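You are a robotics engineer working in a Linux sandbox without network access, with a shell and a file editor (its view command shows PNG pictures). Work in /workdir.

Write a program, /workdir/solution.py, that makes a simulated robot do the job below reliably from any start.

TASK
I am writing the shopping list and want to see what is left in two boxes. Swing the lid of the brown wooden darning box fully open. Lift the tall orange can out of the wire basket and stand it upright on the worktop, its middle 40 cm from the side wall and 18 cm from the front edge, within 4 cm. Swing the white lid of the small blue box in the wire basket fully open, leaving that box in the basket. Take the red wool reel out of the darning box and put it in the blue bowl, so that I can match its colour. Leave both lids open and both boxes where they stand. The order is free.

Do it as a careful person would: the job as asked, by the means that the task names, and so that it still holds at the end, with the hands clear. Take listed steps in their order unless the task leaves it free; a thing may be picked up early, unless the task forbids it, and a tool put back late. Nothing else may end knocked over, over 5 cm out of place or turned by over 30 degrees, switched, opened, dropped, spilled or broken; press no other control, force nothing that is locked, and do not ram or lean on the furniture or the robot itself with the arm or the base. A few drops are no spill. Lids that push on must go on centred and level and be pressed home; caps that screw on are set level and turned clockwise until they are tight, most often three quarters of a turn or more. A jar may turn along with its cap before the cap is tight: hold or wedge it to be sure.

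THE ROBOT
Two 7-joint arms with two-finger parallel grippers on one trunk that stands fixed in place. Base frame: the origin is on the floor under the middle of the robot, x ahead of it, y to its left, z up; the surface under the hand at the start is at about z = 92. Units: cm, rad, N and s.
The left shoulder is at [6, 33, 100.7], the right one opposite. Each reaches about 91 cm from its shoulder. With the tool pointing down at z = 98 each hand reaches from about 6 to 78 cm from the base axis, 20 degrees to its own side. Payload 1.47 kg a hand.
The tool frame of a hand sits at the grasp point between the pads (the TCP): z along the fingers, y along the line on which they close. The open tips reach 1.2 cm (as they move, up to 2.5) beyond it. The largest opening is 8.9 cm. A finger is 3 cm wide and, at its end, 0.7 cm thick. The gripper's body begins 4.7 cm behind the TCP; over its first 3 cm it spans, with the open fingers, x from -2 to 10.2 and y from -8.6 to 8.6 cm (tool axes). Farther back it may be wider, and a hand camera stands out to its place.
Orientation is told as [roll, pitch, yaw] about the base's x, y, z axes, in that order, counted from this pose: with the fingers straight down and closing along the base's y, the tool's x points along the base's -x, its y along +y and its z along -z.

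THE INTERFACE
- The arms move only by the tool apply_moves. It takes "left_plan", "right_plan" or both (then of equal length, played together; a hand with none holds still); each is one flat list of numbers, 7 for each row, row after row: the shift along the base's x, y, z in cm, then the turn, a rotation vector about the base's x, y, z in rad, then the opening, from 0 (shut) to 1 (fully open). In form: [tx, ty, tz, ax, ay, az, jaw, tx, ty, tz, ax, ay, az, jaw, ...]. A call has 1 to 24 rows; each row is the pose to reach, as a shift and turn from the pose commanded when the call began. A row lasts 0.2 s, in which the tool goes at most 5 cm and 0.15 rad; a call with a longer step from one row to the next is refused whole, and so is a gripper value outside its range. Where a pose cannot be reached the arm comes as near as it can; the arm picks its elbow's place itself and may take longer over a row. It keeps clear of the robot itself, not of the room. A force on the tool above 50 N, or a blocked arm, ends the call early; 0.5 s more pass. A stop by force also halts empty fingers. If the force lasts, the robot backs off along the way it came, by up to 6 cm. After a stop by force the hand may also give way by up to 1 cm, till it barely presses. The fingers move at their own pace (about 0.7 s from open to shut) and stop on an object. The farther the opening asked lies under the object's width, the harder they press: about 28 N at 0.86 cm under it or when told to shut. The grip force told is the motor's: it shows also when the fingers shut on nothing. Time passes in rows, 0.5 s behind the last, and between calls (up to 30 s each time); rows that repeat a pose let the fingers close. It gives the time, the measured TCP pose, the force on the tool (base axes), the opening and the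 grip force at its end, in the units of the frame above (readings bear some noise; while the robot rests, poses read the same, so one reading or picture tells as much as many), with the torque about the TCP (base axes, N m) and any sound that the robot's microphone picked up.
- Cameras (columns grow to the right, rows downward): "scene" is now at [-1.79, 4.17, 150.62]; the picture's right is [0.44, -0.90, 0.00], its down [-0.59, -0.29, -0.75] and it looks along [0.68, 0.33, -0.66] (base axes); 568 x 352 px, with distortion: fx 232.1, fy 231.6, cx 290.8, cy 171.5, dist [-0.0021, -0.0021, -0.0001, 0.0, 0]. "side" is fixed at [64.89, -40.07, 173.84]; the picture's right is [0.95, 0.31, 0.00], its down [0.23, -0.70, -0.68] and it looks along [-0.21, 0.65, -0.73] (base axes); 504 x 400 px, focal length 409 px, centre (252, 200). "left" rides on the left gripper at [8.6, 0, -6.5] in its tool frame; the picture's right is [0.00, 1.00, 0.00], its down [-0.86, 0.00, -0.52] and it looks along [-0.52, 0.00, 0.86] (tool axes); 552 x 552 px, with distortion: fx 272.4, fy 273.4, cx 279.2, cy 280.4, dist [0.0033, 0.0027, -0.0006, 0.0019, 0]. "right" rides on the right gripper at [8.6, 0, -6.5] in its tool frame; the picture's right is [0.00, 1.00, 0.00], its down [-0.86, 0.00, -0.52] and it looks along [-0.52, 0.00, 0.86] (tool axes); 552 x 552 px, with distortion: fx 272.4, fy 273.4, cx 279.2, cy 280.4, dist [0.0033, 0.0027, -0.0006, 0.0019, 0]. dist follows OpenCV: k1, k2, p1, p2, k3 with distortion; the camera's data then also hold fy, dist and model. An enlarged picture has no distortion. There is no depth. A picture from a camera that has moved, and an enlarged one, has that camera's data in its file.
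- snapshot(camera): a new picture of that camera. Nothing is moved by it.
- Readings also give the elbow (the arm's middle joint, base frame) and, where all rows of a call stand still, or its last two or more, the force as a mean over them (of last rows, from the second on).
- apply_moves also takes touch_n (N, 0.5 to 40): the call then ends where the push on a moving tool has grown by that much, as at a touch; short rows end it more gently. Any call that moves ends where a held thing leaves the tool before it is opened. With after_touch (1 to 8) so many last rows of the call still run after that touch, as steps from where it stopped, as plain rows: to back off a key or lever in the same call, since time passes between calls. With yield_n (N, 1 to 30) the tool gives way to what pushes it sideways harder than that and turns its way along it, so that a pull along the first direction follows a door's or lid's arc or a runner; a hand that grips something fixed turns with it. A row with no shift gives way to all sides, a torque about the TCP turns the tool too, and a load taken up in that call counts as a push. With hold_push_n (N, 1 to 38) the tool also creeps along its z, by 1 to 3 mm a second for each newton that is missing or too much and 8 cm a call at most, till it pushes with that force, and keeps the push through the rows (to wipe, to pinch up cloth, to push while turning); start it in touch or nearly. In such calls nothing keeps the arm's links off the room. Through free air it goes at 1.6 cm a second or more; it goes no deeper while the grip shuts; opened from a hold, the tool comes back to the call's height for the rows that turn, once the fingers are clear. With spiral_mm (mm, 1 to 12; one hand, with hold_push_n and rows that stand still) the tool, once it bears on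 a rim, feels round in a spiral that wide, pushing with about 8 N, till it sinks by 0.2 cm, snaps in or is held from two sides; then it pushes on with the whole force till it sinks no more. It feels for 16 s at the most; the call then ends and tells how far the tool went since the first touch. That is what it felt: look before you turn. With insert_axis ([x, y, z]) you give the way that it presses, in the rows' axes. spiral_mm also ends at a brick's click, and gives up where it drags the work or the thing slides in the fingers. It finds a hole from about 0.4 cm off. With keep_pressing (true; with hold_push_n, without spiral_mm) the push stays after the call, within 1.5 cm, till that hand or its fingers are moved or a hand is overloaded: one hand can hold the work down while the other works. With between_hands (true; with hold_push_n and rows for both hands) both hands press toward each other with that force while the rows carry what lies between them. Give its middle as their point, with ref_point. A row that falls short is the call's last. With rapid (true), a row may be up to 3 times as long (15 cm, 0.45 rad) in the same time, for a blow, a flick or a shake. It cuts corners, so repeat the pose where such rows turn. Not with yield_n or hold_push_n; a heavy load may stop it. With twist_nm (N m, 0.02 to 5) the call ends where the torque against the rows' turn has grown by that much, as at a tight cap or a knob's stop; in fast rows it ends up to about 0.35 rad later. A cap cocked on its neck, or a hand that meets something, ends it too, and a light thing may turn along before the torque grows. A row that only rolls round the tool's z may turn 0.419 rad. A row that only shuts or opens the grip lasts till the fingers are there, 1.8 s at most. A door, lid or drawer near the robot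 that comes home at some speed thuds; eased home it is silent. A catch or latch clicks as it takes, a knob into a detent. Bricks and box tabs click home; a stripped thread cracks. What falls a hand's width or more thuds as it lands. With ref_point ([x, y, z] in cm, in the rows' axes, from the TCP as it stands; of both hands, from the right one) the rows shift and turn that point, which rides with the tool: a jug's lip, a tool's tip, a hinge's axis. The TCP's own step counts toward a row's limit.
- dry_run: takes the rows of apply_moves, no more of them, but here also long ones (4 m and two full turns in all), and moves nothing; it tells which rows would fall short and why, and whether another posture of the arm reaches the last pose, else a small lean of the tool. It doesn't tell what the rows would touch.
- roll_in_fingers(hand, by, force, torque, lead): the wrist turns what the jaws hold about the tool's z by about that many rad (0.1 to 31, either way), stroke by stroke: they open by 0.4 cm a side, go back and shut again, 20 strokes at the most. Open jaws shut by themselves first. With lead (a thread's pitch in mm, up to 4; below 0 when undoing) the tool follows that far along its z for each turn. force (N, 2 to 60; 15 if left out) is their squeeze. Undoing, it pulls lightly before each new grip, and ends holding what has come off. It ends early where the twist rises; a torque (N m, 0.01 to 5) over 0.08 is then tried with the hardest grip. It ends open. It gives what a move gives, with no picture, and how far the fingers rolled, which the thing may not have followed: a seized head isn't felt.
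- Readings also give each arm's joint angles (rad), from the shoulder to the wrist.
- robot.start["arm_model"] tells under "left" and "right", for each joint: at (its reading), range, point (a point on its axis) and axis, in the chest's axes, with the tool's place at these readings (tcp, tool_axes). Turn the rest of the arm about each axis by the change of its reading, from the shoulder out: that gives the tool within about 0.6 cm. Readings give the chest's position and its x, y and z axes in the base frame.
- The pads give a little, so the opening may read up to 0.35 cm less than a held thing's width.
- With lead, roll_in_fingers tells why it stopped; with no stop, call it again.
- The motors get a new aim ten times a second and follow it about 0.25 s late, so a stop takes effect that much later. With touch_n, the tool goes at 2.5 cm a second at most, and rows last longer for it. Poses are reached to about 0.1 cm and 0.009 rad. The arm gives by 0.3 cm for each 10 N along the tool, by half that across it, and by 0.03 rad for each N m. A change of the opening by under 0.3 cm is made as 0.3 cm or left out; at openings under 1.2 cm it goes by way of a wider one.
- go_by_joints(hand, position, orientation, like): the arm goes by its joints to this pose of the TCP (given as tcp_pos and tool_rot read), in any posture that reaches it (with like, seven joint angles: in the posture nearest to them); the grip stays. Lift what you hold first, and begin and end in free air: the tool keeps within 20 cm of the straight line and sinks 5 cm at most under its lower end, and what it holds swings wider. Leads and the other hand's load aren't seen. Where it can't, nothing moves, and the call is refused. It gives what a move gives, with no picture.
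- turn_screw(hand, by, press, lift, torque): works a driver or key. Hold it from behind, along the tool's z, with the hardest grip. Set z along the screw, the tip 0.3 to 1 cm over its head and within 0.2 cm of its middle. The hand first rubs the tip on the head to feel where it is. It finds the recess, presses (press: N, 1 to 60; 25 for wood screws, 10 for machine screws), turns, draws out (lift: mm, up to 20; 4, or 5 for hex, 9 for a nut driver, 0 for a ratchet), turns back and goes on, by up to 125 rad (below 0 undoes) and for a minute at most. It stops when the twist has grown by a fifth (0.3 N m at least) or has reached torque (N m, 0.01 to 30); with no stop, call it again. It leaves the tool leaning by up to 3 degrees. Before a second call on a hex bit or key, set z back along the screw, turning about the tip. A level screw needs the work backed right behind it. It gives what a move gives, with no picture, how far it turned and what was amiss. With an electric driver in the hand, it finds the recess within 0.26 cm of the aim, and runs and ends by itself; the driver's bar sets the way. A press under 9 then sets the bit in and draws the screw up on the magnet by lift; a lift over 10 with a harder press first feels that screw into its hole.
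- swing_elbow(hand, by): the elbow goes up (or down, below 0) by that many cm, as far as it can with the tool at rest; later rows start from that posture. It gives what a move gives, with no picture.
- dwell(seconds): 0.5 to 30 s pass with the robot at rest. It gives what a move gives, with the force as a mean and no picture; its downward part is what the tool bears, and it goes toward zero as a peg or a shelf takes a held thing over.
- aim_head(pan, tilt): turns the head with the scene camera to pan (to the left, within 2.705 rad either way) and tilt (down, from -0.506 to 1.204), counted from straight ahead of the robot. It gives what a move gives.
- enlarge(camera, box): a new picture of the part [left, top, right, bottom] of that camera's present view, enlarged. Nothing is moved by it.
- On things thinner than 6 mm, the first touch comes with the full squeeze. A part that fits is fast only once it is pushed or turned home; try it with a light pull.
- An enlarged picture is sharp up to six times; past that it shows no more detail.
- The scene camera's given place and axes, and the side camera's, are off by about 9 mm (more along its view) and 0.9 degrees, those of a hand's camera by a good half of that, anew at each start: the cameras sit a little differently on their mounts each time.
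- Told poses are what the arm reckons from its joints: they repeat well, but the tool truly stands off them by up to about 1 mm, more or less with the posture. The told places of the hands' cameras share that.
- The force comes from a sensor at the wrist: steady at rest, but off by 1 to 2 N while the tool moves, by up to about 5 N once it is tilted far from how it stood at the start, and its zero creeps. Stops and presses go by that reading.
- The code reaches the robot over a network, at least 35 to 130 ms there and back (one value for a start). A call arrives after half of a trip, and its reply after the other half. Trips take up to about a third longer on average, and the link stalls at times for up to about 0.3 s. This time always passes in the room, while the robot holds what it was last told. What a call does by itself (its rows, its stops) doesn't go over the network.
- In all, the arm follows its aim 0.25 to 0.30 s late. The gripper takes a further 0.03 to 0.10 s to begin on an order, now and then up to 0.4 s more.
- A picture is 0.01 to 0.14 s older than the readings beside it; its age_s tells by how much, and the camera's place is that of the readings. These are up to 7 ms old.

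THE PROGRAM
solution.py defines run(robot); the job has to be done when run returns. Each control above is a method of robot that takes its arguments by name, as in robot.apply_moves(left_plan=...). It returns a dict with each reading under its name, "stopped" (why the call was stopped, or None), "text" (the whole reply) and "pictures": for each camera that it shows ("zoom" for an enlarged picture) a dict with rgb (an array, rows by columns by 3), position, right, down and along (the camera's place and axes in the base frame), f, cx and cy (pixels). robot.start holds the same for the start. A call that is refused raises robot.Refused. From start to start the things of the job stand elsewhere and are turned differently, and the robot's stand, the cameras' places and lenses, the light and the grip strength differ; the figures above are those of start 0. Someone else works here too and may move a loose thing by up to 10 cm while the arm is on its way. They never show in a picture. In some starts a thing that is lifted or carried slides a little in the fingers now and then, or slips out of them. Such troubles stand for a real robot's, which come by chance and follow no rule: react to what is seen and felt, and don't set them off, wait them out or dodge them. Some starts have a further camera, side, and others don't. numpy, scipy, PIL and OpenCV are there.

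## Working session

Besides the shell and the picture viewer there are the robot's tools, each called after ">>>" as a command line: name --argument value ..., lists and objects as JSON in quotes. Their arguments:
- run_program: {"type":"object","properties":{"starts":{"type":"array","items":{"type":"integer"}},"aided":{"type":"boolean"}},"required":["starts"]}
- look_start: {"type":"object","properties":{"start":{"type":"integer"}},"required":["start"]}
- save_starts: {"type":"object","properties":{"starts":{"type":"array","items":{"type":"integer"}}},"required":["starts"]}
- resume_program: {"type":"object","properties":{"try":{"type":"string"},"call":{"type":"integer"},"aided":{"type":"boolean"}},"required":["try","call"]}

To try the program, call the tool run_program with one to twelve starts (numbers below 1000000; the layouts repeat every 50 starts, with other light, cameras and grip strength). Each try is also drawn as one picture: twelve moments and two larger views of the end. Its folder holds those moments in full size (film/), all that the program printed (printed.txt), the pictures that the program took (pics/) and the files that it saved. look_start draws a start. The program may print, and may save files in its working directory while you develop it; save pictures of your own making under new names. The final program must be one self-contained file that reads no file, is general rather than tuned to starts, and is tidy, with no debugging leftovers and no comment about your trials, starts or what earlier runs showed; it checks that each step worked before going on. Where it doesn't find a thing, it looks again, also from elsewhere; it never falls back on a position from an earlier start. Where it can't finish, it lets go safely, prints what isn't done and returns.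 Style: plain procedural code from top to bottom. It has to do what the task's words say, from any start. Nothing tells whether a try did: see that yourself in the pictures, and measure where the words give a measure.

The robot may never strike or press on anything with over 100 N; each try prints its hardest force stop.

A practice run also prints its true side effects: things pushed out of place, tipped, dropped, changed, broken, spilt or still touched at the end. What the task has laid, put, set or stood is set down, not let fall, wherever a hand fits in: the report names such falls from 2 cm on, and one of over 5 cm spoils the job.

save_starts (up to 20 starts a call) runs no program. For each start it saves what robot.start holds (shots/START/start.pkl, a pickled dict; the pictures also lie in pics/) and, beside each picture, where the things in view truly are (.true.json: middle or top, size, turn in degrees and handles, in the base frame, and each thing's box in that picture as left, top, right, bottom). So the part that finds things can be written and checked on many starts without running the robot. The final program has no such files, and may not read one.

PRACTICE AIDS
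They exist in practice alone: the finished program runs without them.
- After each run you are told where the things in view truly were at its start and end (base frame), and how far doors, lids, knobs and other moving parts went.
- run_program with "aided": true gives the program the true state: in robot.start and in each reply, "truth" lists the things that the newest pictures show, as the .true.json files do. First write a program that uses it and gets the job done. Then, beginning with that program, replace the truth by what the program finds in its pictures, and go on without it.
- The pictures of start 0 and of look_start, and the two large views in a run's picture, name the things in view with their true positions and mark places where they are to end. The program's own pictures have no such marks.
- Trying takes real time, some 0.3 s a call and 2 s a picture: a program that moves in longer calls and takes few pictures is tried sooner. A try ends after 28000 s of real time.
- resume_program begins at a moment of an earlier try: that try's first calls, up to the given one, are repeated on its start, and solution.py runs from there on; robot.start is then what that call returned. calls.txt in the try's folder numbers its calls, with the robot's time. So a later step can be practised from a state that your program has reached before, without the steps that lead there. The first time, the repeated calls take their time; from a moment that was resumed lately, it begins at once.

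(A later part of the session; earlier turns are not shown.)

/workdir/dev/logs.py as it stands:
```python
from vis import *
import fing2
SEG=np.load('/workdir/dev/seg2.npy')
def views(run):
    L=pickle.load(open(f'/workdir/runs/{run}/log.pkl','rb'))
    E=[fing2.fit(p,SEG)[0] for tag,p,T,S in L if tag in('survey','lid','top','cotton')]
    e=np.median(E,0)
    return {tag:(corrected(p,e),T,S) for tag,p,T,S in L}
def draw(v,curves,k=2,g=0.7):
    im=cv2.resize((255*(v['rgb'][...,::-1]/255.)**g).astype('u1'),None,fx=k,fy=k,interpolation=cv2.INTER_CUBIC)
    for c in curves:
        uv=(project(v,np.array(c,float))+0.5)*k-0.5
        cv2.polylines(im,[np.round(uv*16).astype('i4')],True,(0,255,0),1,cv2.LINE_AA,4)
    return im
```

>>> run_program --starts '[13,9,30,46,4,3,5,7,10,11,12,14]' --aided true

```text
start 13: the program ran to its end; ended at 120 s after 84 calls; force stops 0; side effects: deodorant tipped; freshener tipped; wire basket was pushed out of place; freshener was pushed out of place; picture: runs/015_start13/film.png
truly, at the start (base frame, cm): darning box lid middle [46.6, 9.4, 99.4], turned to -0.0 degrees (shut 0.0, open 105.0); deodorant can middle [74.6, 53.5, 102.5], turned -40.0 degrees; corner worktop top [45.0, 25.0, 92.0], turned -90.0 degrees; cotton bud box lid middle [67.1, 60.3, 99.9], turned to 24.3 degrees (shut 0.0, open 110.0); wool bowl top [61.0, 29.4, 92.5], turned -90.0 degrees; darning box middle [47.0, 9.4, 95.5], turned -90.0 degrees
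truly, at the end (base frame, cm): darning box lid middle [56.9, 9.3, 106.7], turned to 105.0 degrees (shut 0.0, open 105.0); deodorant can middle [40.4, 26.0, 94.3], turned 95.0 degrees; corner worktop top [45.0, 25.0, 92.0], turned -90.0 degrees; cotton bud box lid middle [40.0, 51.3, 98.1], turned to -0.0 degrees (shut 0.0, open 110.0); darning wool reel middle [61.5, 30.3, 93.3], turned -103.0 degrees; wool bowl top [61.0, 29.4, 92.5], turned -90.0 degrees; air freshener can button middle [52.4, 41.3, 94.2], slid to -0.0 (shut 0.0, open 0.3); darning wool reel middle [43.8, 17.7, 93.3], turned -123.0 degrees; deodorant can button middle [29.6, 25.0, 94.3], slid to -0.0 (shut 0.0, open 0.3); darning wool reel middle [50.3, 17.7, 93.3], turned -40.0 degrees; wool bowl middle [61.0, 29.4, 94.0], turned -90.0 degrees; air freshener can middle [52.8, 47.1, 94.2], turned -4.0 degrees; darning wool reel middle [44.0, 11.9, 93.3], turned 58.0 degrees; darning wool reel middle [50.3, 11.9, 93.3], turned -121.0 degrees; wire basket middle [45.2, 49.0, 94.3], turned -94.0 degrees; darning box middle [47.1, 9.3, 95.5], turned -90.0 degrees
truly, parts that move: darning box lid turns from 0 (shut) to 105 (open) degrees: -0 at the start, -0 to 105 on the way, 105 at the end; cotton bud box lid turns from 0 (shut) to 110 (open) degrees: 24.3 at the start, -0 to 24.3 on the way, -0 at the end; deodorant can button slides from 0 (shut) to 3 (open) mm: -0 at the start, -0 to 0.2 on the way, -0 at the end; hand soap bottle pump slides from 0 (shut) to 13 (open) mm: -0 at the start, -0 to -0 on the way, -0 at the end; air freshener can button slides from 0 (shut) to 3 (open) mm: -0 at the start, -0 to -0 on the way, -0 at the end
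reel [-2.0, -7.6] [-1.7, -0.8, 4.0] set -0.00 4.88 SLID cancarry2  can [-6.33 -0.17  2.53] [-6.29 -0.17  2.79] 3 [68.8, 42.9, 102.6] 4.36 None
SLID cancarry3  can [-6.29 -0.17  2.79] [-6.14 -0.16  3.09] 6 [59.7, 42.9, 102.7] 4.32 None
SLID cancarry4  can [-6.14 -0.16  3.09] [-5.86 -0.01  3.61] 12 [42.9, 43.5, 102.8] 4.36 None
SLID cancarry5  can [-5.86 -0.01  3.61] [-4.79 -0.08  4.82] 30 [41.1, 37.8, 102.5] 4.32 None
MOVED canover wire basket [71.5, 59.2, 94.3] [43.5, 47.9, 96.8]
MOVED canover cotton bud box [66.4, 60.3, 94.8] [38.2, 49.9, 97.8]
canset 2.77 4.32
MOVED canplaced wire basket [43.5, 47.9, 96.8] [43.6, 49.0, 94.3]
MOVED canplaced cotton bud box [38.2, 49.9, 97.8] [38.3, 51.3, 94.8]
MOVED cotton air freshener can [51.3, 39.7, 97.3] [51.9, 47.1, 94.2]
MOVED cend cotton bud box [38.3, 51.3, 94.8] [40.0, 51.3, 94.8]
MOVED cend wire basket [43.6, 49.0, 94.3] [45.2, 49.0, 94.3]

start 9: the program ran to its end; ended at 115 s after 84 calls; force stops 0; side effects: none; picture: runs/015_start9/film.png
truly, at the start (base frame, cm): darning box lid middle [56.6, 0.8, 99.4], turned to -0.0 degrees (shut 0.0, open 105.0); deodorant can middle [84.6, 44.9, 102.5], turned -40.0 degrees; corner worktop top [55.0, 20.0, 92.0], turned -90.0 degrees; cotton bud box lid middle [77.1, 51.7, 99.9], turned to 24.3 degrees (shut 0.0, open 110.0); wool bowl top [71.0, 20.8, 92.5], turned -90.0 degrees; darning box middle [57.0, 0.8, 95.5], turned -90.0 degrees
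truly, at the end (base frame, cm): darning box lid middle [67.0, 0.7, 106.7], turned to 105.0 degrees (shut 0.0, open 105.0); deodorant can middle [49.9, 30.0, 102.1], turned -27.0 degrees; corner worktop top [55.0, 20.0, 92.0], turned -90.0 degrees; cotton bud box lid middle [83.6, 51.8, 101.6], turned to 110.0 degrees (shut 0.0, open 110.0); darning wool reel middle [71.4, 21.6, 93.3], turned -103.0 degrees; wool bowl top [71.0, 20.8, 92.5], turned -90.0 degrees; deodorant can button middle [49.9, 30.0, 113.0], slid to -0.0 (shut 0.0, open 0.3); darning wool reel middle [53.9, 9.2, 93.3], turned -123.0 degrees
truly, parts that move: darning box lid turns from 0 (shut) to 105 (open) degrees: -0 at the start, -0 to 105 on the way, 105 at the end; cotton bud box lid turns from 0 (shut) to 110 (open) degrees: 24.3 at the start, 24.3 to 110 on the way, 110 at the end; deodorant can button slides from 0 (shut) to 3 (open) mm: -0 at the start, -0 to -0 on the way, -0 at the end; hand soap bottle pump slides from 0 (shut) to 13 (open) mm: -0 at the start, -0 to -0 on the way, -0 at the end; tap lever turns from 0 (shut) to 28 (open) degrees: -0 at the start, -0 to -0 on the way, -0 at the end; air freshener can button slides from 0 (shut) to 3 (open) mm: -0 at the start, -0 to -0 on the way, -0 at the end
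reel [-2.0, -7.6] [-2.1, -0.9, 5.1] set -0.07 4.87 canset 0.04 4.45

start 30: the program ran to its end; ended at 120 s after 84 calls; force stops 0; side effects: none; picture: runs/015_start30/film.png
truly, at the start (base frame, cm): darning box lid middle [56.6, -1.7, 99.4], turned to -0.0 degrees (shut 0.0, open 105.0); deodorant can middle [84.6, 42.4, 102.5], turned -40.0 degrees; corner worktop top [55.0, 20.0, 92.0], turned -90.0 degrees; cotton bud box lid middle [77.1, 49.2, 99.9], turned to 24.3 degrees (shut 0.0, open 110.0); wool bowl top [71.0, 18.3, 92.5], turned -90.0 degrees; darning box middle [57.0, -1.7, 95.5], turned -90.0 degrees
truly, at the end (base frame, cm): darning box lid middle [67.0, -1.7, 106.7], turned to 105.0 degrees (shut 0.0, open 105.0); deodorant can middle [50.1, 30.2, 102.1], turned -18.0 degrees; corner worktop top [55.0, 20.0, 92.0], turned -90.0 degrees; cotton bud box lid middle [83.7, 49.3, 101.6], turned to 110.0 degrees (shut 0.0, open 110.0); darning wool reel middle [71.4, 19.0, 93.3], turned -104.0 degrees; wool bowl top [71.0, 18.3, 92.5], turned -90.0 degrees; deodorant can button middle [50.1, 30.2, 113.0], slid to -0.0 (shut 0.0, open 0.3); darning wool reel middle [53.9, 6.7, 93.3], turned -123.0 degrees
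truly, parts that move: darning box lid turns from 0 (shut) to 105 (open) degrees: -0 at the start, -0 to 105 on the way, 105 at the end; cotton bud box lid turns from 0 (shut) to 110 (open) degrees: 24.3 at the start, 24.3 to 110 on the way, 110 at the end; deodorant can button slides from 0 (shut) to 3 (open) mm: -0 at the start, -0 to -0 on the way, -0 at the end; hand soap bottle pump slides from 0 (shut) to 13 (open) mm: -0 at the start, -0 to -0 on the way, -0 at the end; tap lever turns from 0 (shut) to 28 (open) degrees: -0 at the start, -0 to -0 on the way, -0 at the end; tap spout turns from 0 (shut) to -70 (open) degrees: 0 at the start, 0 to 0 on the way, 0 at the end; air freshener can button slides from 0 (shut) to 3 (open) mm: -0 at the start, -0 to -0 on the way, -0 at the end
reel [-2.1, -7.7] [-2.2, -1.3, 4.7] set 0.03 4.88 SLID cancarry4  can [-3.25  0.07  1.53] [-3.51  0.06  1.57] 1 [52.2, 31.6, 105.5] 4.33 None
canset 0.27 4.33

start 46: the program ran to its end; ended at 116 s after 84 calls; force stops 0; side effects: none; picture: runs/015_start46/film.png
truly, at the start (base frame, cm): darning box lid middle [56.6, 7.8, 99.4], turned to -0.0 degrees (shut 0.0, open 105.0); deodorant can middle [84.6, 51.9, 102.5], turned -40.0 degrees; corner worktop top [55.0, 25.0, 92.0], turned -90.0 degrees; cotton bud box lid middle [77.1, 58.7, 99.9], turned to 24.3 degrees (shut 0.0, open 110.0); wool bowl top [71.0, 27.8, 92.5], turned -90.0 degrees; darning box middle [57.0, 7.8, 95.5], turned -90.0 degrees
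truly, at the end (base frame, cm): darning box lid middle [66.9, 7.8, 106.7], turned to 105.0 degrees (shut 0.0, open 105.0); deodorant can middle [50.0, 34.9, 102.1], turned -26.0 degrees; corner worktop top [55.0, 25.0, 92.0], turned -90.0 degrees; cotton bud box lid middle [83.6, 58.7, 101.6], turned to 110.0 degrees (shut 0.0, open 110.0); darning wool reel middle [71.4, 28.6, 93.3], turned -103.0 degrees; wool bowl top [71.0, 27.8, 92.5], turned -90.0 degrees; deodorant can button middle [50.0, 34.9, 113.0], slid to -0.0 (shut 0.0, open 0.3); darning wool reel middle [53.9, 16.2, 93.3], turned -123.0 degrees; darning wool reel middle [60.4, 16.1, 93.3], turned -41.0 degrees; darning wool reel middle [54.0, 10.4, 93.3], turned 58.0 degrees; darning box middle [57.2, 7.8, 95.5], turned -90.0 degrees; darning wool reel middle [60.3, 10.4, 93.3], turned -122.0 degrees
truly, parts that move: darning box lid turns from 0 (shut) to 105 (open) degrees: -0 at the start, -0 to 105 on the way, 105 at the end; cotton bud box lid turns from 0 (shut) to 110 (open) degrees: 24.3 at the start, 24.3 to 110 on the way, 110 at the end; hand soap bottle pump slides from 0 (shut) to 13 (open) mm: -0 at the start, -0 to -0 on the way, -0 at the end; deodorant can button slides from 0 (shut) to 3 (open) mm: -0 at the start, -0 to -0 on the way, -0 at the end; tap lever turns from 0 (shut) to 28 (open) degrees: -0 at the start, -0 to -0 on the way, -0 at the end; air freshener can button slides from 0 (shut) to 3 (open) mm: -0 at the start, -0 to -0 on the way, -0 at the end
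reel [-2.0, -7.6] [-1.9, -0.7, 4.1] set -0.02 4.88 canset 0.00 4.45

start 4: the program ran to its end; ended at 118 s after 84 calls; force stops 0; side effects: none; picture: runs/015_start4/film.png
truly, at the start (base frame, cm): darning box lid middle [51.6, 0.1, 99.4], turned to -0.0 degrees (shut 0.0, open 105.0); deodorant can middle [79.6, 44.2, 102.5], turned -40.0 degrees; corner worktop top [50.0, 20.0, 92.0], turned -90.0 degrees; cotton bud box lid middle [72.1, 51.0, 99.9], turned to 24.3 degrees (shut 0.0, open 110.0); wool bowl top [66.0, 20.1, 92.5], turned -90.0 degrees; darning box middle [52.0, 0.1, 95.5], turned -90.0 degrees
truly, at the end (base frame, cm): darning box lid middle [61.9, 0.0, 106.7], turned to 105.0 degrees (shut 0.0, open 105.0); deodorant can middle [44.9, 30.0, 102.1], turned -23.0 degrees; corner worktop top [50.0, 20.0, 92.0], turned -90.0 degrees; cotton bud box lid middle [78.7, 51.0, 101.6], turned to 110.0 degrees (shut 0.0, open 110.0); darning wool reel middle [66.4, 20.9, 93.3], turned -105.0 degrees; wool bowl top [66.0, 20.1, 92.5], turned -90.0 degrees; deodorant can button middle [44.9, 30.0, 113.0], slid to -0.0 (shut 0.0, open 0.3); darning wool reel middle [48.9, 8.5, 93.3], turned -123.0 degrees; wool bowl middle [66.0, 20.1, 94.0], turned -90.0 degrees; darning wool reel middle [55.4, 8.4, 93.3], turned -41.0 degrees; darning wool reel middle [49.0, -2.7, 93.3], turned -19.0 degrees; darning wool reel middle [55.3, -8.4, 93.3], turned -140.0 degrees
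truly, parts that move: darning box lid turns from 0 (shut) to 105 (open) degrees: -0 at the start, -0 to 105 on the way, 105 at the end; cotton bud box lid turns from 0 (shut) to 110 (open) degrees: 24.3 at the start, 24.3 to 110 on the way, 110 at the end; deodorant can button slides from 0 (shut) to 3 (open) mm: -0 at the start, -0 to -0 on the way, -0 at the end; hand soap bottle pump slides from 0 (shut) to 13 (open) mm: -0 at the start, -0 to -0 on the way, -0 at the end; tap lever turns from 0 (shut) to 28 (open) degrees: -0 at the start, -0 to -0 on the way, -0 at the end; air freshener can button slides from 0 (shut) to 3 (open) mm: -0 at the start, -0 to -0 on the way, -0 at the end
reel [-1.8, -7.5] [-1.1, -1.4, 3.3] set 0.34 4.81 canset 0.01 4.4

start 3: the program ran to its end; ended at 119 s after 84 calls; force stops 0; side effects: none; picture: runs/015_start3/film.png
truly, at the start (base frame, cm): darning box lid middle [51.6, 0.5, 99.4], turned to -0.0 degrees (shut 0.0, open 105.0); deodorant can middle [79.6, 44.6, 102.5], turned -40.0 degrees; corner worktop top [50.0, 20.0, 92.0], turned -90.0 degrees; cotton bud box lid middle [72.1, 51.4, 99.9], turned to 24.3 degrees (shut 0.0, open 110.0); wool bowl top [66.0, 20.5, 92.5], turned -90.0 degrees; darning box middle [52.0, 0.5, 95.5], turned -90.0 degrees
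truly, at the end (base frame, cm): darning box lid middle [61.9, 0.5, 106.7], turned to 105.0 degrees (shut 0.0, open 105.0); deodorant can middle [45.0, 30.2, 102.1], turned -23.0 degrees; corner worktop top [50.0, 20.0, 92.0], turned -90.0 degrees; cotton bud box lid middle [78.7, 51.5, 101.6], turned to 110.0 degrees (shut 0.0, open 110.0); darning wool reel middle [66.4, 21.3, 93.3], turned -103.0 degrees; wool bowl top [66.0, 20.5, 92.5], turned -90.0 degrees; deodorant can button middle [45.0, 30.2, 113.0], slid to -0.0 (shut 0.0, open 0.3); darning wool reel middle [48.8, 8.8, 93.3], turned -123.0 degrees; wool bowl middle [66.0, 20.5, 94.0], turned -90.0 degrees; darning wool reel middle [55.3, 8.8, 93.3], turned -41.0 degrees; darning wool reel middle [48.9, -2.4, 93.3], turned -19.0 degrees
truly, parts that move: darning box lid turns from 0 (shut) to 105 (open) degrees: -0 at the start, -0 to 105 on the way, 105 at the end; cotton bud box lid turns from 0 (shut) to 110 (open) degrees: 24.3 at the start, 24.3 to 110 on the way, 110 at the end; deodorant can button slides from 0 (shut) to 3 (open) mm: -0 at the start, -0 to -0 on the way, -0 at the end; hand soap bottle pump slides from 0 (shut) to 13 (open) mm: -0 at the start, -0 to -0 on the way, -0 at the end; tap lever turns from 0 (shut) to 28 (open) degrees: -0 at the start, -0 to -0 on the way, -0 at the end; air freshener can button slides from 0 (shut) to 3 (open) mm: -0 at the start, -0 to -0 on the way, -0 at the end
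reel [-2.2, -7.7] [-1.8, -1.2, 4.6] set 0.05 4.87 canset 0.12 4.41

start 5: the program ran to its end; ended at 117 s after 84 calls; force stops 0; side effects: none; picture: runs/015_start5/film.png
truly, at the start (base frame, cm): darning box lid middle [51.6, 8.6, 99.4], turned to -0.0 degrees (shut 0.0, open 105.0); deodorant can middle [79.6, 52.7, 102.5], turned -40.0 degrees; corner worktop top [50.0, 25.0, 92.0], turned -90.0 degrees; cotton bud box lid middle [72.1, 59.5, 99.9], turned to 24.3 degrees (shut 0.0, open 110.0); wool bowl top [66.0, 28.6, 92.5], turned -90.0 degrees; darning box middle [52.0, 8.6, 95.5], turned -90.0 degrees
truly, at the end (base frame, cm): darning box lid middle [61.9, 8.6, 106.7], turned to 105.0 degrees (shut 0.0, open 105.0); deodorant can middle [45.1, 35.3, 102.1], turned -27.0 degrees; corner worktop top [50.0, 25.0, 92.0], turned -90.0 degrees; cotton bud box lid middle [78.7, 59.5, 101.6], turned to 110.0 degrees (shut 0.0, open 110.0); darning wool reel middle [66.4, 29.6, 93.3], turned -104.0 degrees; wool bowl top [66.0, 28.6, 92.5], turned -90.0 degrees; deodorant can button middle [45.1, 35.3, 113.0], slid to -0.0 (shut 0.0, open 0.3); darning wool reel middle [48.9, 16.9, 93.3], turned -123.0 degrees; darning wool reel middle [55.4, 16.9, 93.3], turned -41.0 degrees; darning wool reel middle [49.0, 11.2, 93.3], turned 58.0 degrees; darning box middle [52.2, 8.6, 95.5], turned -90.0 degrees; wool bowl middle [66.0, 28.6, 94.0], turned -90.0 degrees; darning wool reel middle [55.3, 11.1, 93.3], turned -122.0 degrees; darning wool reel middle [49.0, 5.7, 93.3], turned -19.0 degrees
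truly, parts that move: darning box lid turns from 0 (shut) to 105 (open) degrees: -0 at the start, -0 to 105 on the way, 105 at the end; cotton bud box lid turns from 0 (shut) to 110 (open) degrees: 24.3 at the start, 24.3 to 110 on the way, 110 at the end; deodorant can button slides from 0 (shut) to 3 (open) mm: -0 at the start, -0 to -0 on the way, -0 at the end; hand soap bottle pump slides from 0 (shut) to 13 (open) mm: -0 at the start, -0 to -0 on the way, -0 at the end; tap lever turns from 0 (shut) to 28 (open) degrees: -0 at the start, -0 to -0 on the way, -0 at the end; air freshener can button slides from 0 (shut) to 3 (open) mm: -0 at the start, -0 to -0 on the way, -0 at the end
reel [-2.1, -7.7] [-1.0, -0.3, 3.1] SLID bowl reel [ 0.36 -0.05  1.83] [ 0.61 -0.16  1.84] 0 [66.4, 29.6, 99.2] 4.89 None
set -0.01 4.89 canset 0.00 4.45

start 7: the program ran to its end; ended at 117 s after 84 calls; force stops 0; side effects: none; picture: runs/015_start7/film.png
truly, at the start (base frame, cm): darning box lid middle [51.5, 13.0, 99.4], turned to -0.0 degrees (shut 0.0, open 105.0); deodorant can middle [79.5, 57.1, 102.5], turned -40.0 degrees; corner worktop top [55.0, 25.0, 92.0], turned -90.0 degrees; cotton bud box lid middle [72.0, 63.9, 99.9], turned to 24.3 degrees (shut 0.0, open 110.0); wool bowl top [65.9, 33.0, 92.5], turned -90.0 degrees; darning box middle [51.9, 13.0, 95.5], turned -90.0 degrees
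truly, at the end (base frame, cm): darning box lid middle [61.8, 13.0, 106.7], turned to 105.0 degrees (shut 0.0, open 105.0); deodorant can middle [50.0, 35.0, 102.1], turned -27.0 degrees; corner worktop top [55.0, 25.0, 92.0], turned -90.0 degrees; cotton bud box lid middle [78.6, 63.9, 101.6], turned to 110.0 degrees (shut 0.0, open 110.0); darning wool reel middle [66.3, 33.7, 93.3], turned -103.0 degrees; wool bowl top [65.9, 33.0, 92.5], turned -90.0 degrees; deodorant can button middle [50.0, 35.0, 113.0], slid to -0.0 (shut 0.0, open 0.3); darning wool reel middle [48.8, 21.4, 93.3], turned -123.0 degrees; darning wool reel middle [55.3, 21.3, 93.3], turned -41.0 degrees; darning wool reel middle [48.9, 15.6, 93.3], turned 58.0 degrees; darning box middle [52.1, 13.0, 95.5], turned -90.0 degrees; darning wool reel middle [55.2, 15.5, 93.3], turned -122.0 degrees; darning wool reel middle [48.9, 10.1, 93.3], turned -19.0 degrees; wool bowl middle [65.9, 33.0, 94.0], turned -90.0 degrees; darning wool reel middle [55.3, 10.4, 93.3], turned -14.0 degrees
truly, parts that move: darning box lid turns from 0 (shut) to 105 (open) degrees: -0 at the start, -0 to 105 on the way, 105 at the end; cotton bud box lid turns from 0 (shut) to 110 (open) degrees: 24.3 at the start, 24.3 to 110 on the way, 110 at the end; deodorant can button slides from 0 (shut) to 3 (open) mm: -0 at the start, -0 to -0 on the way, -0 at the end; hand soap bottle pump slides from 0 (shut) to 13 (open) mm: -0 at the start, -0 to -0 on the way, -0 at the end; air freshener can button slides from 0 (shut) to 3 (open) mm: -0 at the start, -0 to -0 on the way, -0 at the end
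reel [-1.9, -7.5] [-2.2, -1.5, 3.8] set -0.02 4.88 canset 0.19 4.44

start 10: the program ran to its end; ended at 123 s after 84 calls; force stops 0; side effects: deodorant tipped; picture: runs/015_start10/film.png
truly, at the start (base frame, cm): darning box lid middle [56.6, 7.0, 99.4], turned to -0.0 degrees (shut 0.0, open 105.0); deodorant can middle [84.6, 51.1, 102.5], turned -40.0 degrees; corner worktop top [55.0, 25.0, 92.0], turned -90.0 degrees; cotton bud box lid middle [77.1, 57.9, 99.9], turned to 24.3 degrees (shut 0.0, open 110.0); wool bowl top [71.0, 27.0, 92.5], turned -90.0 degrees; darning box middle [57.0, 7.0, 95.5], turned -90.0 degrees
truly, at the end (base frame, cm): darning box lid middle [66.9, 7.0, 106.7], turned to 105.0 degrees (shut 0.0, open 105.0); deodorant can middle [46.3, 30.2, 94.3], turned -34.0 degrees; corner worktop top [55.0, 25.0, 92.0], turned -90.0 degrees; cotton bud box lid middle [83.6, 58.0, 101.6], turned to 110.0 degrees (shut 0.0, open 110.0); darning wool reel middle [71.4, 27.8, 93.3], turned -104.0 degrees; wool bowl top [71.0, 27.0, 92.5], turned -90.0 degrees; deodorant can button middle [40.3, 21.2, 94.3], slid to -0.0 (shut 0.0, open 0.3); darning wool reel middle [53.8, 15.4, 93.3], turned -123.0 degrees; darning wool reel middle [60.4, 15.3, 93.3], turned -41.0 degrees; darning wool reel middle [54.0, 9.6, 93.3], turned 58.0 degrees; darning box middle [57.2, 7.0, 95.5], turned -90.0 degrees
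truly, parts that move: darning box lid turns from 0 (shut) to 105 (open) degrees: -0 at the start, -0 to 105 on the way, 105 at the end; cotton bud box lid turns from 0 (shut) to 110 (open) degrees: 24.3 at the start, 24.3 to 110 on the way, 110 at the end; deodorant can button slides from 0 (shut) to 3 (open) mm: -0 at the start, -0 to -0 on the way, -0 at the end; hand soap bottle pump slides from 0 (shut) to 13 (open) mm: -0 at the start, -0 to -0 on the way, -0 at the end; tap lever turns from 0 (shut) to 28 (open) degrees: -0 at the start, -0 to -0 on the way, -0 at the end; air freshener can button slides from 0 (shut) to 3 (open) mm: -0 at the start, -0 to -0 on the way, -0 at the end
reel [-2.0, -7.6] [-1.7, -1.1, 3.4] set -0.02 4.88 SLID cancarry4  can [-3.34 -0.05  1.41] [-6.63  0.05  3.24] 0 [52.4, 40.7, 102.1] 4.32 None
SLID cancarry5  can [-6.63  0.05  3.24] [-5.6   0.01  4.39] 15 [51.0, 36.8, 102.4] 4.32 None
canset 3.32 4.36

start 11: the program ran to its end; ended at 114 s after 84 calls; force stops 0; side effects: none; picture: runs/015_start11/film.png
truly, at the start (base frame, cm): darning box lid middle [51.6, 10.3, 99.4], turned to -0.0 degrees (shut 0.0, open 105.0); deodorant can middle [79.6, 54.4, 102.5], turned -40.0 degrees; cotton bud box lid middle [72.1, 61.2, 99.9], turned to 24.3 degrees (shut 0.0, open 110.0); wool bowl top [66.0, 30.3, 92.5], turned -90.0 degrees; darning box middle [52.0, 10.3, 95.5], turned -90.0 degrees
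truly, at the end (base frame, cm): darning box lid middle [61.9, 10.3, 106.7], turned to 105.0 degrees (shut 0.0, open 105.0); deodorant can middle [45.0, 30.0, 102.1], turned -27.0 degrees; corner worktop top [50.0, 20.0, 92.0], turned -90.0 degrees; cotton bud box lid middle [78.6, 61.3, 101.6], turned to 110.0 degrees (shut 0.0, open 110.0); darning wool reel middle [66.5, 31.2, 93.3], turned -104.0 degrees; wool bowl top [66.0, 30.3, 92.5], turned -90.0 degrees; deodorant can button middle [45.0, 30.0, 113.0], slid to -0.0 (shut 0.0, open 0.3); darning wool reel middle [48.8, 18.6, 93.3], turned -123.0 degrees; darning wool reel middle [55.3, 18.6, 93.3], turned -41.0 degrees; darning wool reel middle [49.0, 12.8, 93.3], turned 58.0 degrees; darning box middle [52.1, 10.3, 95.5], turned -90.0 degrees; darning wool reel middle [55.3, 12.8, 93.3], turned -122.0 degrees; wool bowl middle [66.0, 30.3, 94.0], turned -90.0 degrees; darning wool reel middle [49.0, 7.4, 93.3], turned -19.0 degrees; darning wool reel middle [55.4, 7.7, 93.3], turned -14.0 degrees
truly, parts that move: darning box lid turns from 0 (shut) to 105 (open) degrees: -0 at the start, -0 to 105 on the way, 105 at the end; cotton bud box lid turns from 0 (shut) to 110 (open) degrees: 24.3 at the start, 24.3 to 110 on the way, 110 at the end; deodorant can button slides from 0 (shut) to 3 (open) mm: -0 at the start, -0 to -0 on the way, -0 at the end; hand soap bottle pump slides from 0 (shut) to 13 (open) mm: -0 at the start, -0 to -0 on the way, -0 at the end; air freshener can button slides from 0 (shut) to 3 (open) mm: -0 at the start, -0 to -0 on the way, -0 at the end
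reel [-1.9, -7.5] [-1.5, -1.7, 3.8] set -0.08 4.87 canset 0.06 4.44

start 12: the program ran to its end; ended at 119 s after 84 calls; force stops 0; side effects: none; picture: runs/015_start12/film.png
truly, at the start (base frame, cm): darning box lid middle [51.6, 3.2, 99.4], turned to -0.0 degrees (shut 0.0, open 105.0); deodorant can middle [79.6, 47.3, 102.5], turned -40.0 degrees; corner worktop top [50.0, 25.0, 92.0], turned -90.0 degrees; cotton bud box lid middle [72.1, 54.1, 99.9], turned to 24.3 degrees (shut 0.0, open 110.0); wool bowl top [66.0, 23.2, 92.5], turned -90.0 degrees; darning box middle [52.0, 3.2, 95.5], turned -90.0 degrees; deodorant can button middle [79.6, 47.3, 113.4], slid to -0.0 (shut 0.0, open 0.3)
truly, at the end (base frame, cm): darning box lid middle [62.0, 3.1, 106.7], turned to 105.0 degrees (shut 0.0, open 105.0); deodorant can middle [45.1, 35.0, 102.1], turned -27.0 degrees; corner worktop top [50.0, 25.0, 92.0], turned -90.0 degrees; cotton bud box lid middle [78.7, 54.2, 101.6], turned to 110.0 degrees (shut 0.0, open 110.0); darning wool reel middle [66.4, 23.9, 93.3], turned -104.0 degrees; wool bowl top [66.0, 23.2, 92.5], turned -90.0 degrees; deodorant can button middle [45.1, 35.0, 113.0], slid to -0.0 (shut 0.0, open 0.3); darning wool reel middle [48.9, 11.6, 93.3], turned -123.0 degrees; darning wool reel middle [55.5, 11.5, 93.3], turned -41.0 degrees; wool bowl middle [66.0, 23.2, 94.0], turned -90.0 degrees; darning wool reel middle [49.1, 5.8, 93.3], turned 58.0 degrees
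truly, parts that move: darning box lid turns from 0 (shut) to 105 (open) degrees: -0 at the start, -0 to 105 on the way, 105 at the end; cotton bud box lid turns from 0 (shut) to 110 (open) degrees: 24.3 at the start, 24.3 to 110 on the way, 110 at the end; deodorant can button slides from 0 (shut) to 3 (open) mm: -0 at the start, -0 to -0 on the way, -0 at the end; hand soap bottle pump slides from 0 (shut) to 13 (open) mm: -0 at the start, -0 to -0 on the way, -0 at the end; tap lever turns from 0 (shut) to 28 (open) degrees: -0 at the start, -0 to -0 on the way, -0 at the end; tap spout turns from 0 (shut) to -70 (open) degrees: 0 at the start, 0 to 0 on the way, 0 at the end; air freshener can button slides from 0 (shut) to 3 (open) mm: -0 at the start, -0 to -0 on the way, -0 at the end
reel [-1.8, -7.5] [-1.2, -1.1, 3.4] set 0.03 4.87 canset -0.04 4.43

start 14: the program ran to its end; ended at 117 s after 84 calls; force stops 0; side effects: none; picture: runs/015_start14/film.png
truly, at the start (base frame, cm): darning box lid middle [56.6, 6.2, 99.4], turned to -0.0 degrees (shut 0.0, open 105.0); deodorant can middle [84.6, 50.3, 102.5], turned -40.0 degrees; corner worktop top [55.0, 25.0, 92.0], turned -90.0 degrees; cotton bud box lid middle [77.1, 57.1, 99.9], turned to 24.3 degrees (shut 0.0, open 110.0); wool bowl top [71.0, 26.2, 92.5], turned -90.0 degrees; darning box middle [57.0, 6.2, 95.5], turned -90.0 degrees
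truly, at the end (base frame, cm): darning box lid middle [67.0, 6.1, 106.7], turned to 105.0 degrees (shut 0.0, open 105.0); deodorant can middle [50.0, 35.0, 102.1], turned -19.0 degrees; corner worktop top [55.0, 25.0, 92.0], turned -90.0 degrees; cotton bud box lid middle [83.7, 57.1, 101.6], turned to 110.0 degrees (shut 0.0, open 110.0); darning wool reel middle [71.2, 26.7, 93.3], turned -113.0 degrees; wool bowl top [71.0, 26.2, 92.5], turned -90.0 degrees; deodorant can button middle [50.0, 35.0, 113.0], slid to -0.0 (shut 0.0, open 0.3); darning wool reel middle [54.0, 14.6, 93.3], turned -123.0 degrees; darning wool reel middle [60.5, 14.5, 93.3], turned -41.0 degrees; darning wool reel middle [54.1, 8.8, 93.3], turned 57.0 degrees; darning box middle [57.2, 6.2, 95.5], turned -90.0 degrees
truly, parts that move: darning box lid turns from 0 (shut) to 105 (open) degrees: -0 at the start, -0 to 105 on the way, 105 at the end; cotton bud box lid turns from 0 (shut) to 110 (open) degrees: 24.3 at the start, 24.2 to 110 on the way, 110 at the end; deodorant can button slides from 0 (shut) to 3 (open) mm: -0 at the start, -0 to -0 on the way, -0 at the end; hand soap bottle pump slides from 0 (shut) to 13 (open) mm: -0 at the start, -0 to -0 on the way, -0 at the end; tap lever turns from 0 (shut) to 28 (open) degrees: -0 at the start, -0 to -0 on the way, -0 at the end; air freshener can button slides from 0 (shut) to 3 (open) mm: -0 at the start, -0 to -0 on the way, -0 at the end
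reel [-1.9, -7.6] [-2.7, -1.0, 4.8] SLID carry3 reel [0.36 0.13 1.94] [ 0.16 -0.03  1.98] 5 [63.3, 28.2, 101.0] 4.72 None
set 0.30 4.72 canset 0.03 4.33
```

```bash
cd /workdir/dev; cat > t3.py <<'E'
from logs import *
import sys
ims=[]
for run,tag in (('015_start9','can2'),('015_start9','canheld'),('015_start9','canover'),('015_start13','canheld'),('015_start13','canover'),('015_start10','canover')):
    V=views(run)
    v,T,S=V[tag]; t={x['name']:x for x in T}; print(tag,S['left_tcp_pos'],S['left_ft_force'],S['left_ft_torque'],S['left_opening'],t.get('deodorant can'))
    ims.append(draw(v,[],1))
cv2.imwrite('m.png',np.vstack([np.hstack(ims[:3]),np.hstack(ims[3:])]))
E
python3 t3.py
```

```text
can2 [79.25, 39.59, 106.74] [0.4, 0.5, 0.9] [-0.12, 0.08, -0.01] 8.88 {'name': 'deodorant can', 'centre': [84.6, 44.9, 102.5], 'size': [4.5, 4.5, 20.3], 'yaw': -40.0, 'tilt': 0, 'foot_top_z': [92.4, 112.7]}
canheld [84.49, 44.72, 113.22] [0.5, 0.7, 0.0] [-0.18, 0.13, -0.02] 4.45 {'name': 'deodorant can', 'centre': [84.6, 44.9, 109.6], 'size': [4.5, 4.5, 20.3], 'yaw': -40.0, 'tilt': 0, 'foot_top_z': [99.4, 119.7]}
canover [49.86, 29.84, 108.72] [0.7, 0.2, -0.8] [-0.11, 0.07, 0.08] 4.45 {'name': 'deodorant can', 'centre': [50.0, 30.0, 105.1], 'size': [4.5, 4.5, 20.3], 'yaw': -27.0, 'tilt': 1, 'foot_top_z': [94.9, 115.3]}
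canheld [74.54, 53.37, 113.05] [1.4, 0.2, -2.2] [0.05, 0.02, 0.12] 4.36 {'name': 'deodorant can', 'centre': [74.5, 53.7, 106.2], 'size': [4.5, 4.5, 20.3], 'yaw': -33.0, 'tilt': 0, 'foot_top_z': [96.1, 116.4]}
canover [39.72, 35.07, 108.57] [1.8, 3.1, 10.5] [1.05, -0.36, 0.19] 4.32 {'name': 'deodorant can', 'centre': [41.1, 37.8, 102.4], 'size': [4.5, 4.5, 20.3], 'yaw': -19.0, 'tilt': 30, 'foot_top_z': [92.3, 112.6]}
canover [49.85, 34.84, 109.14] [-2.2, 1.6, 7.5] [0.34, 0.28, 0.03] 4.32 {'name': 'deodorant can', 'centre': [51.0, 36.7, 102.4], 'size': [4.5, 4.5, 20.3], 'yaw': -17.0, 'tilt': 15, 'foot_top_z': [91.9, 112.9]}
```

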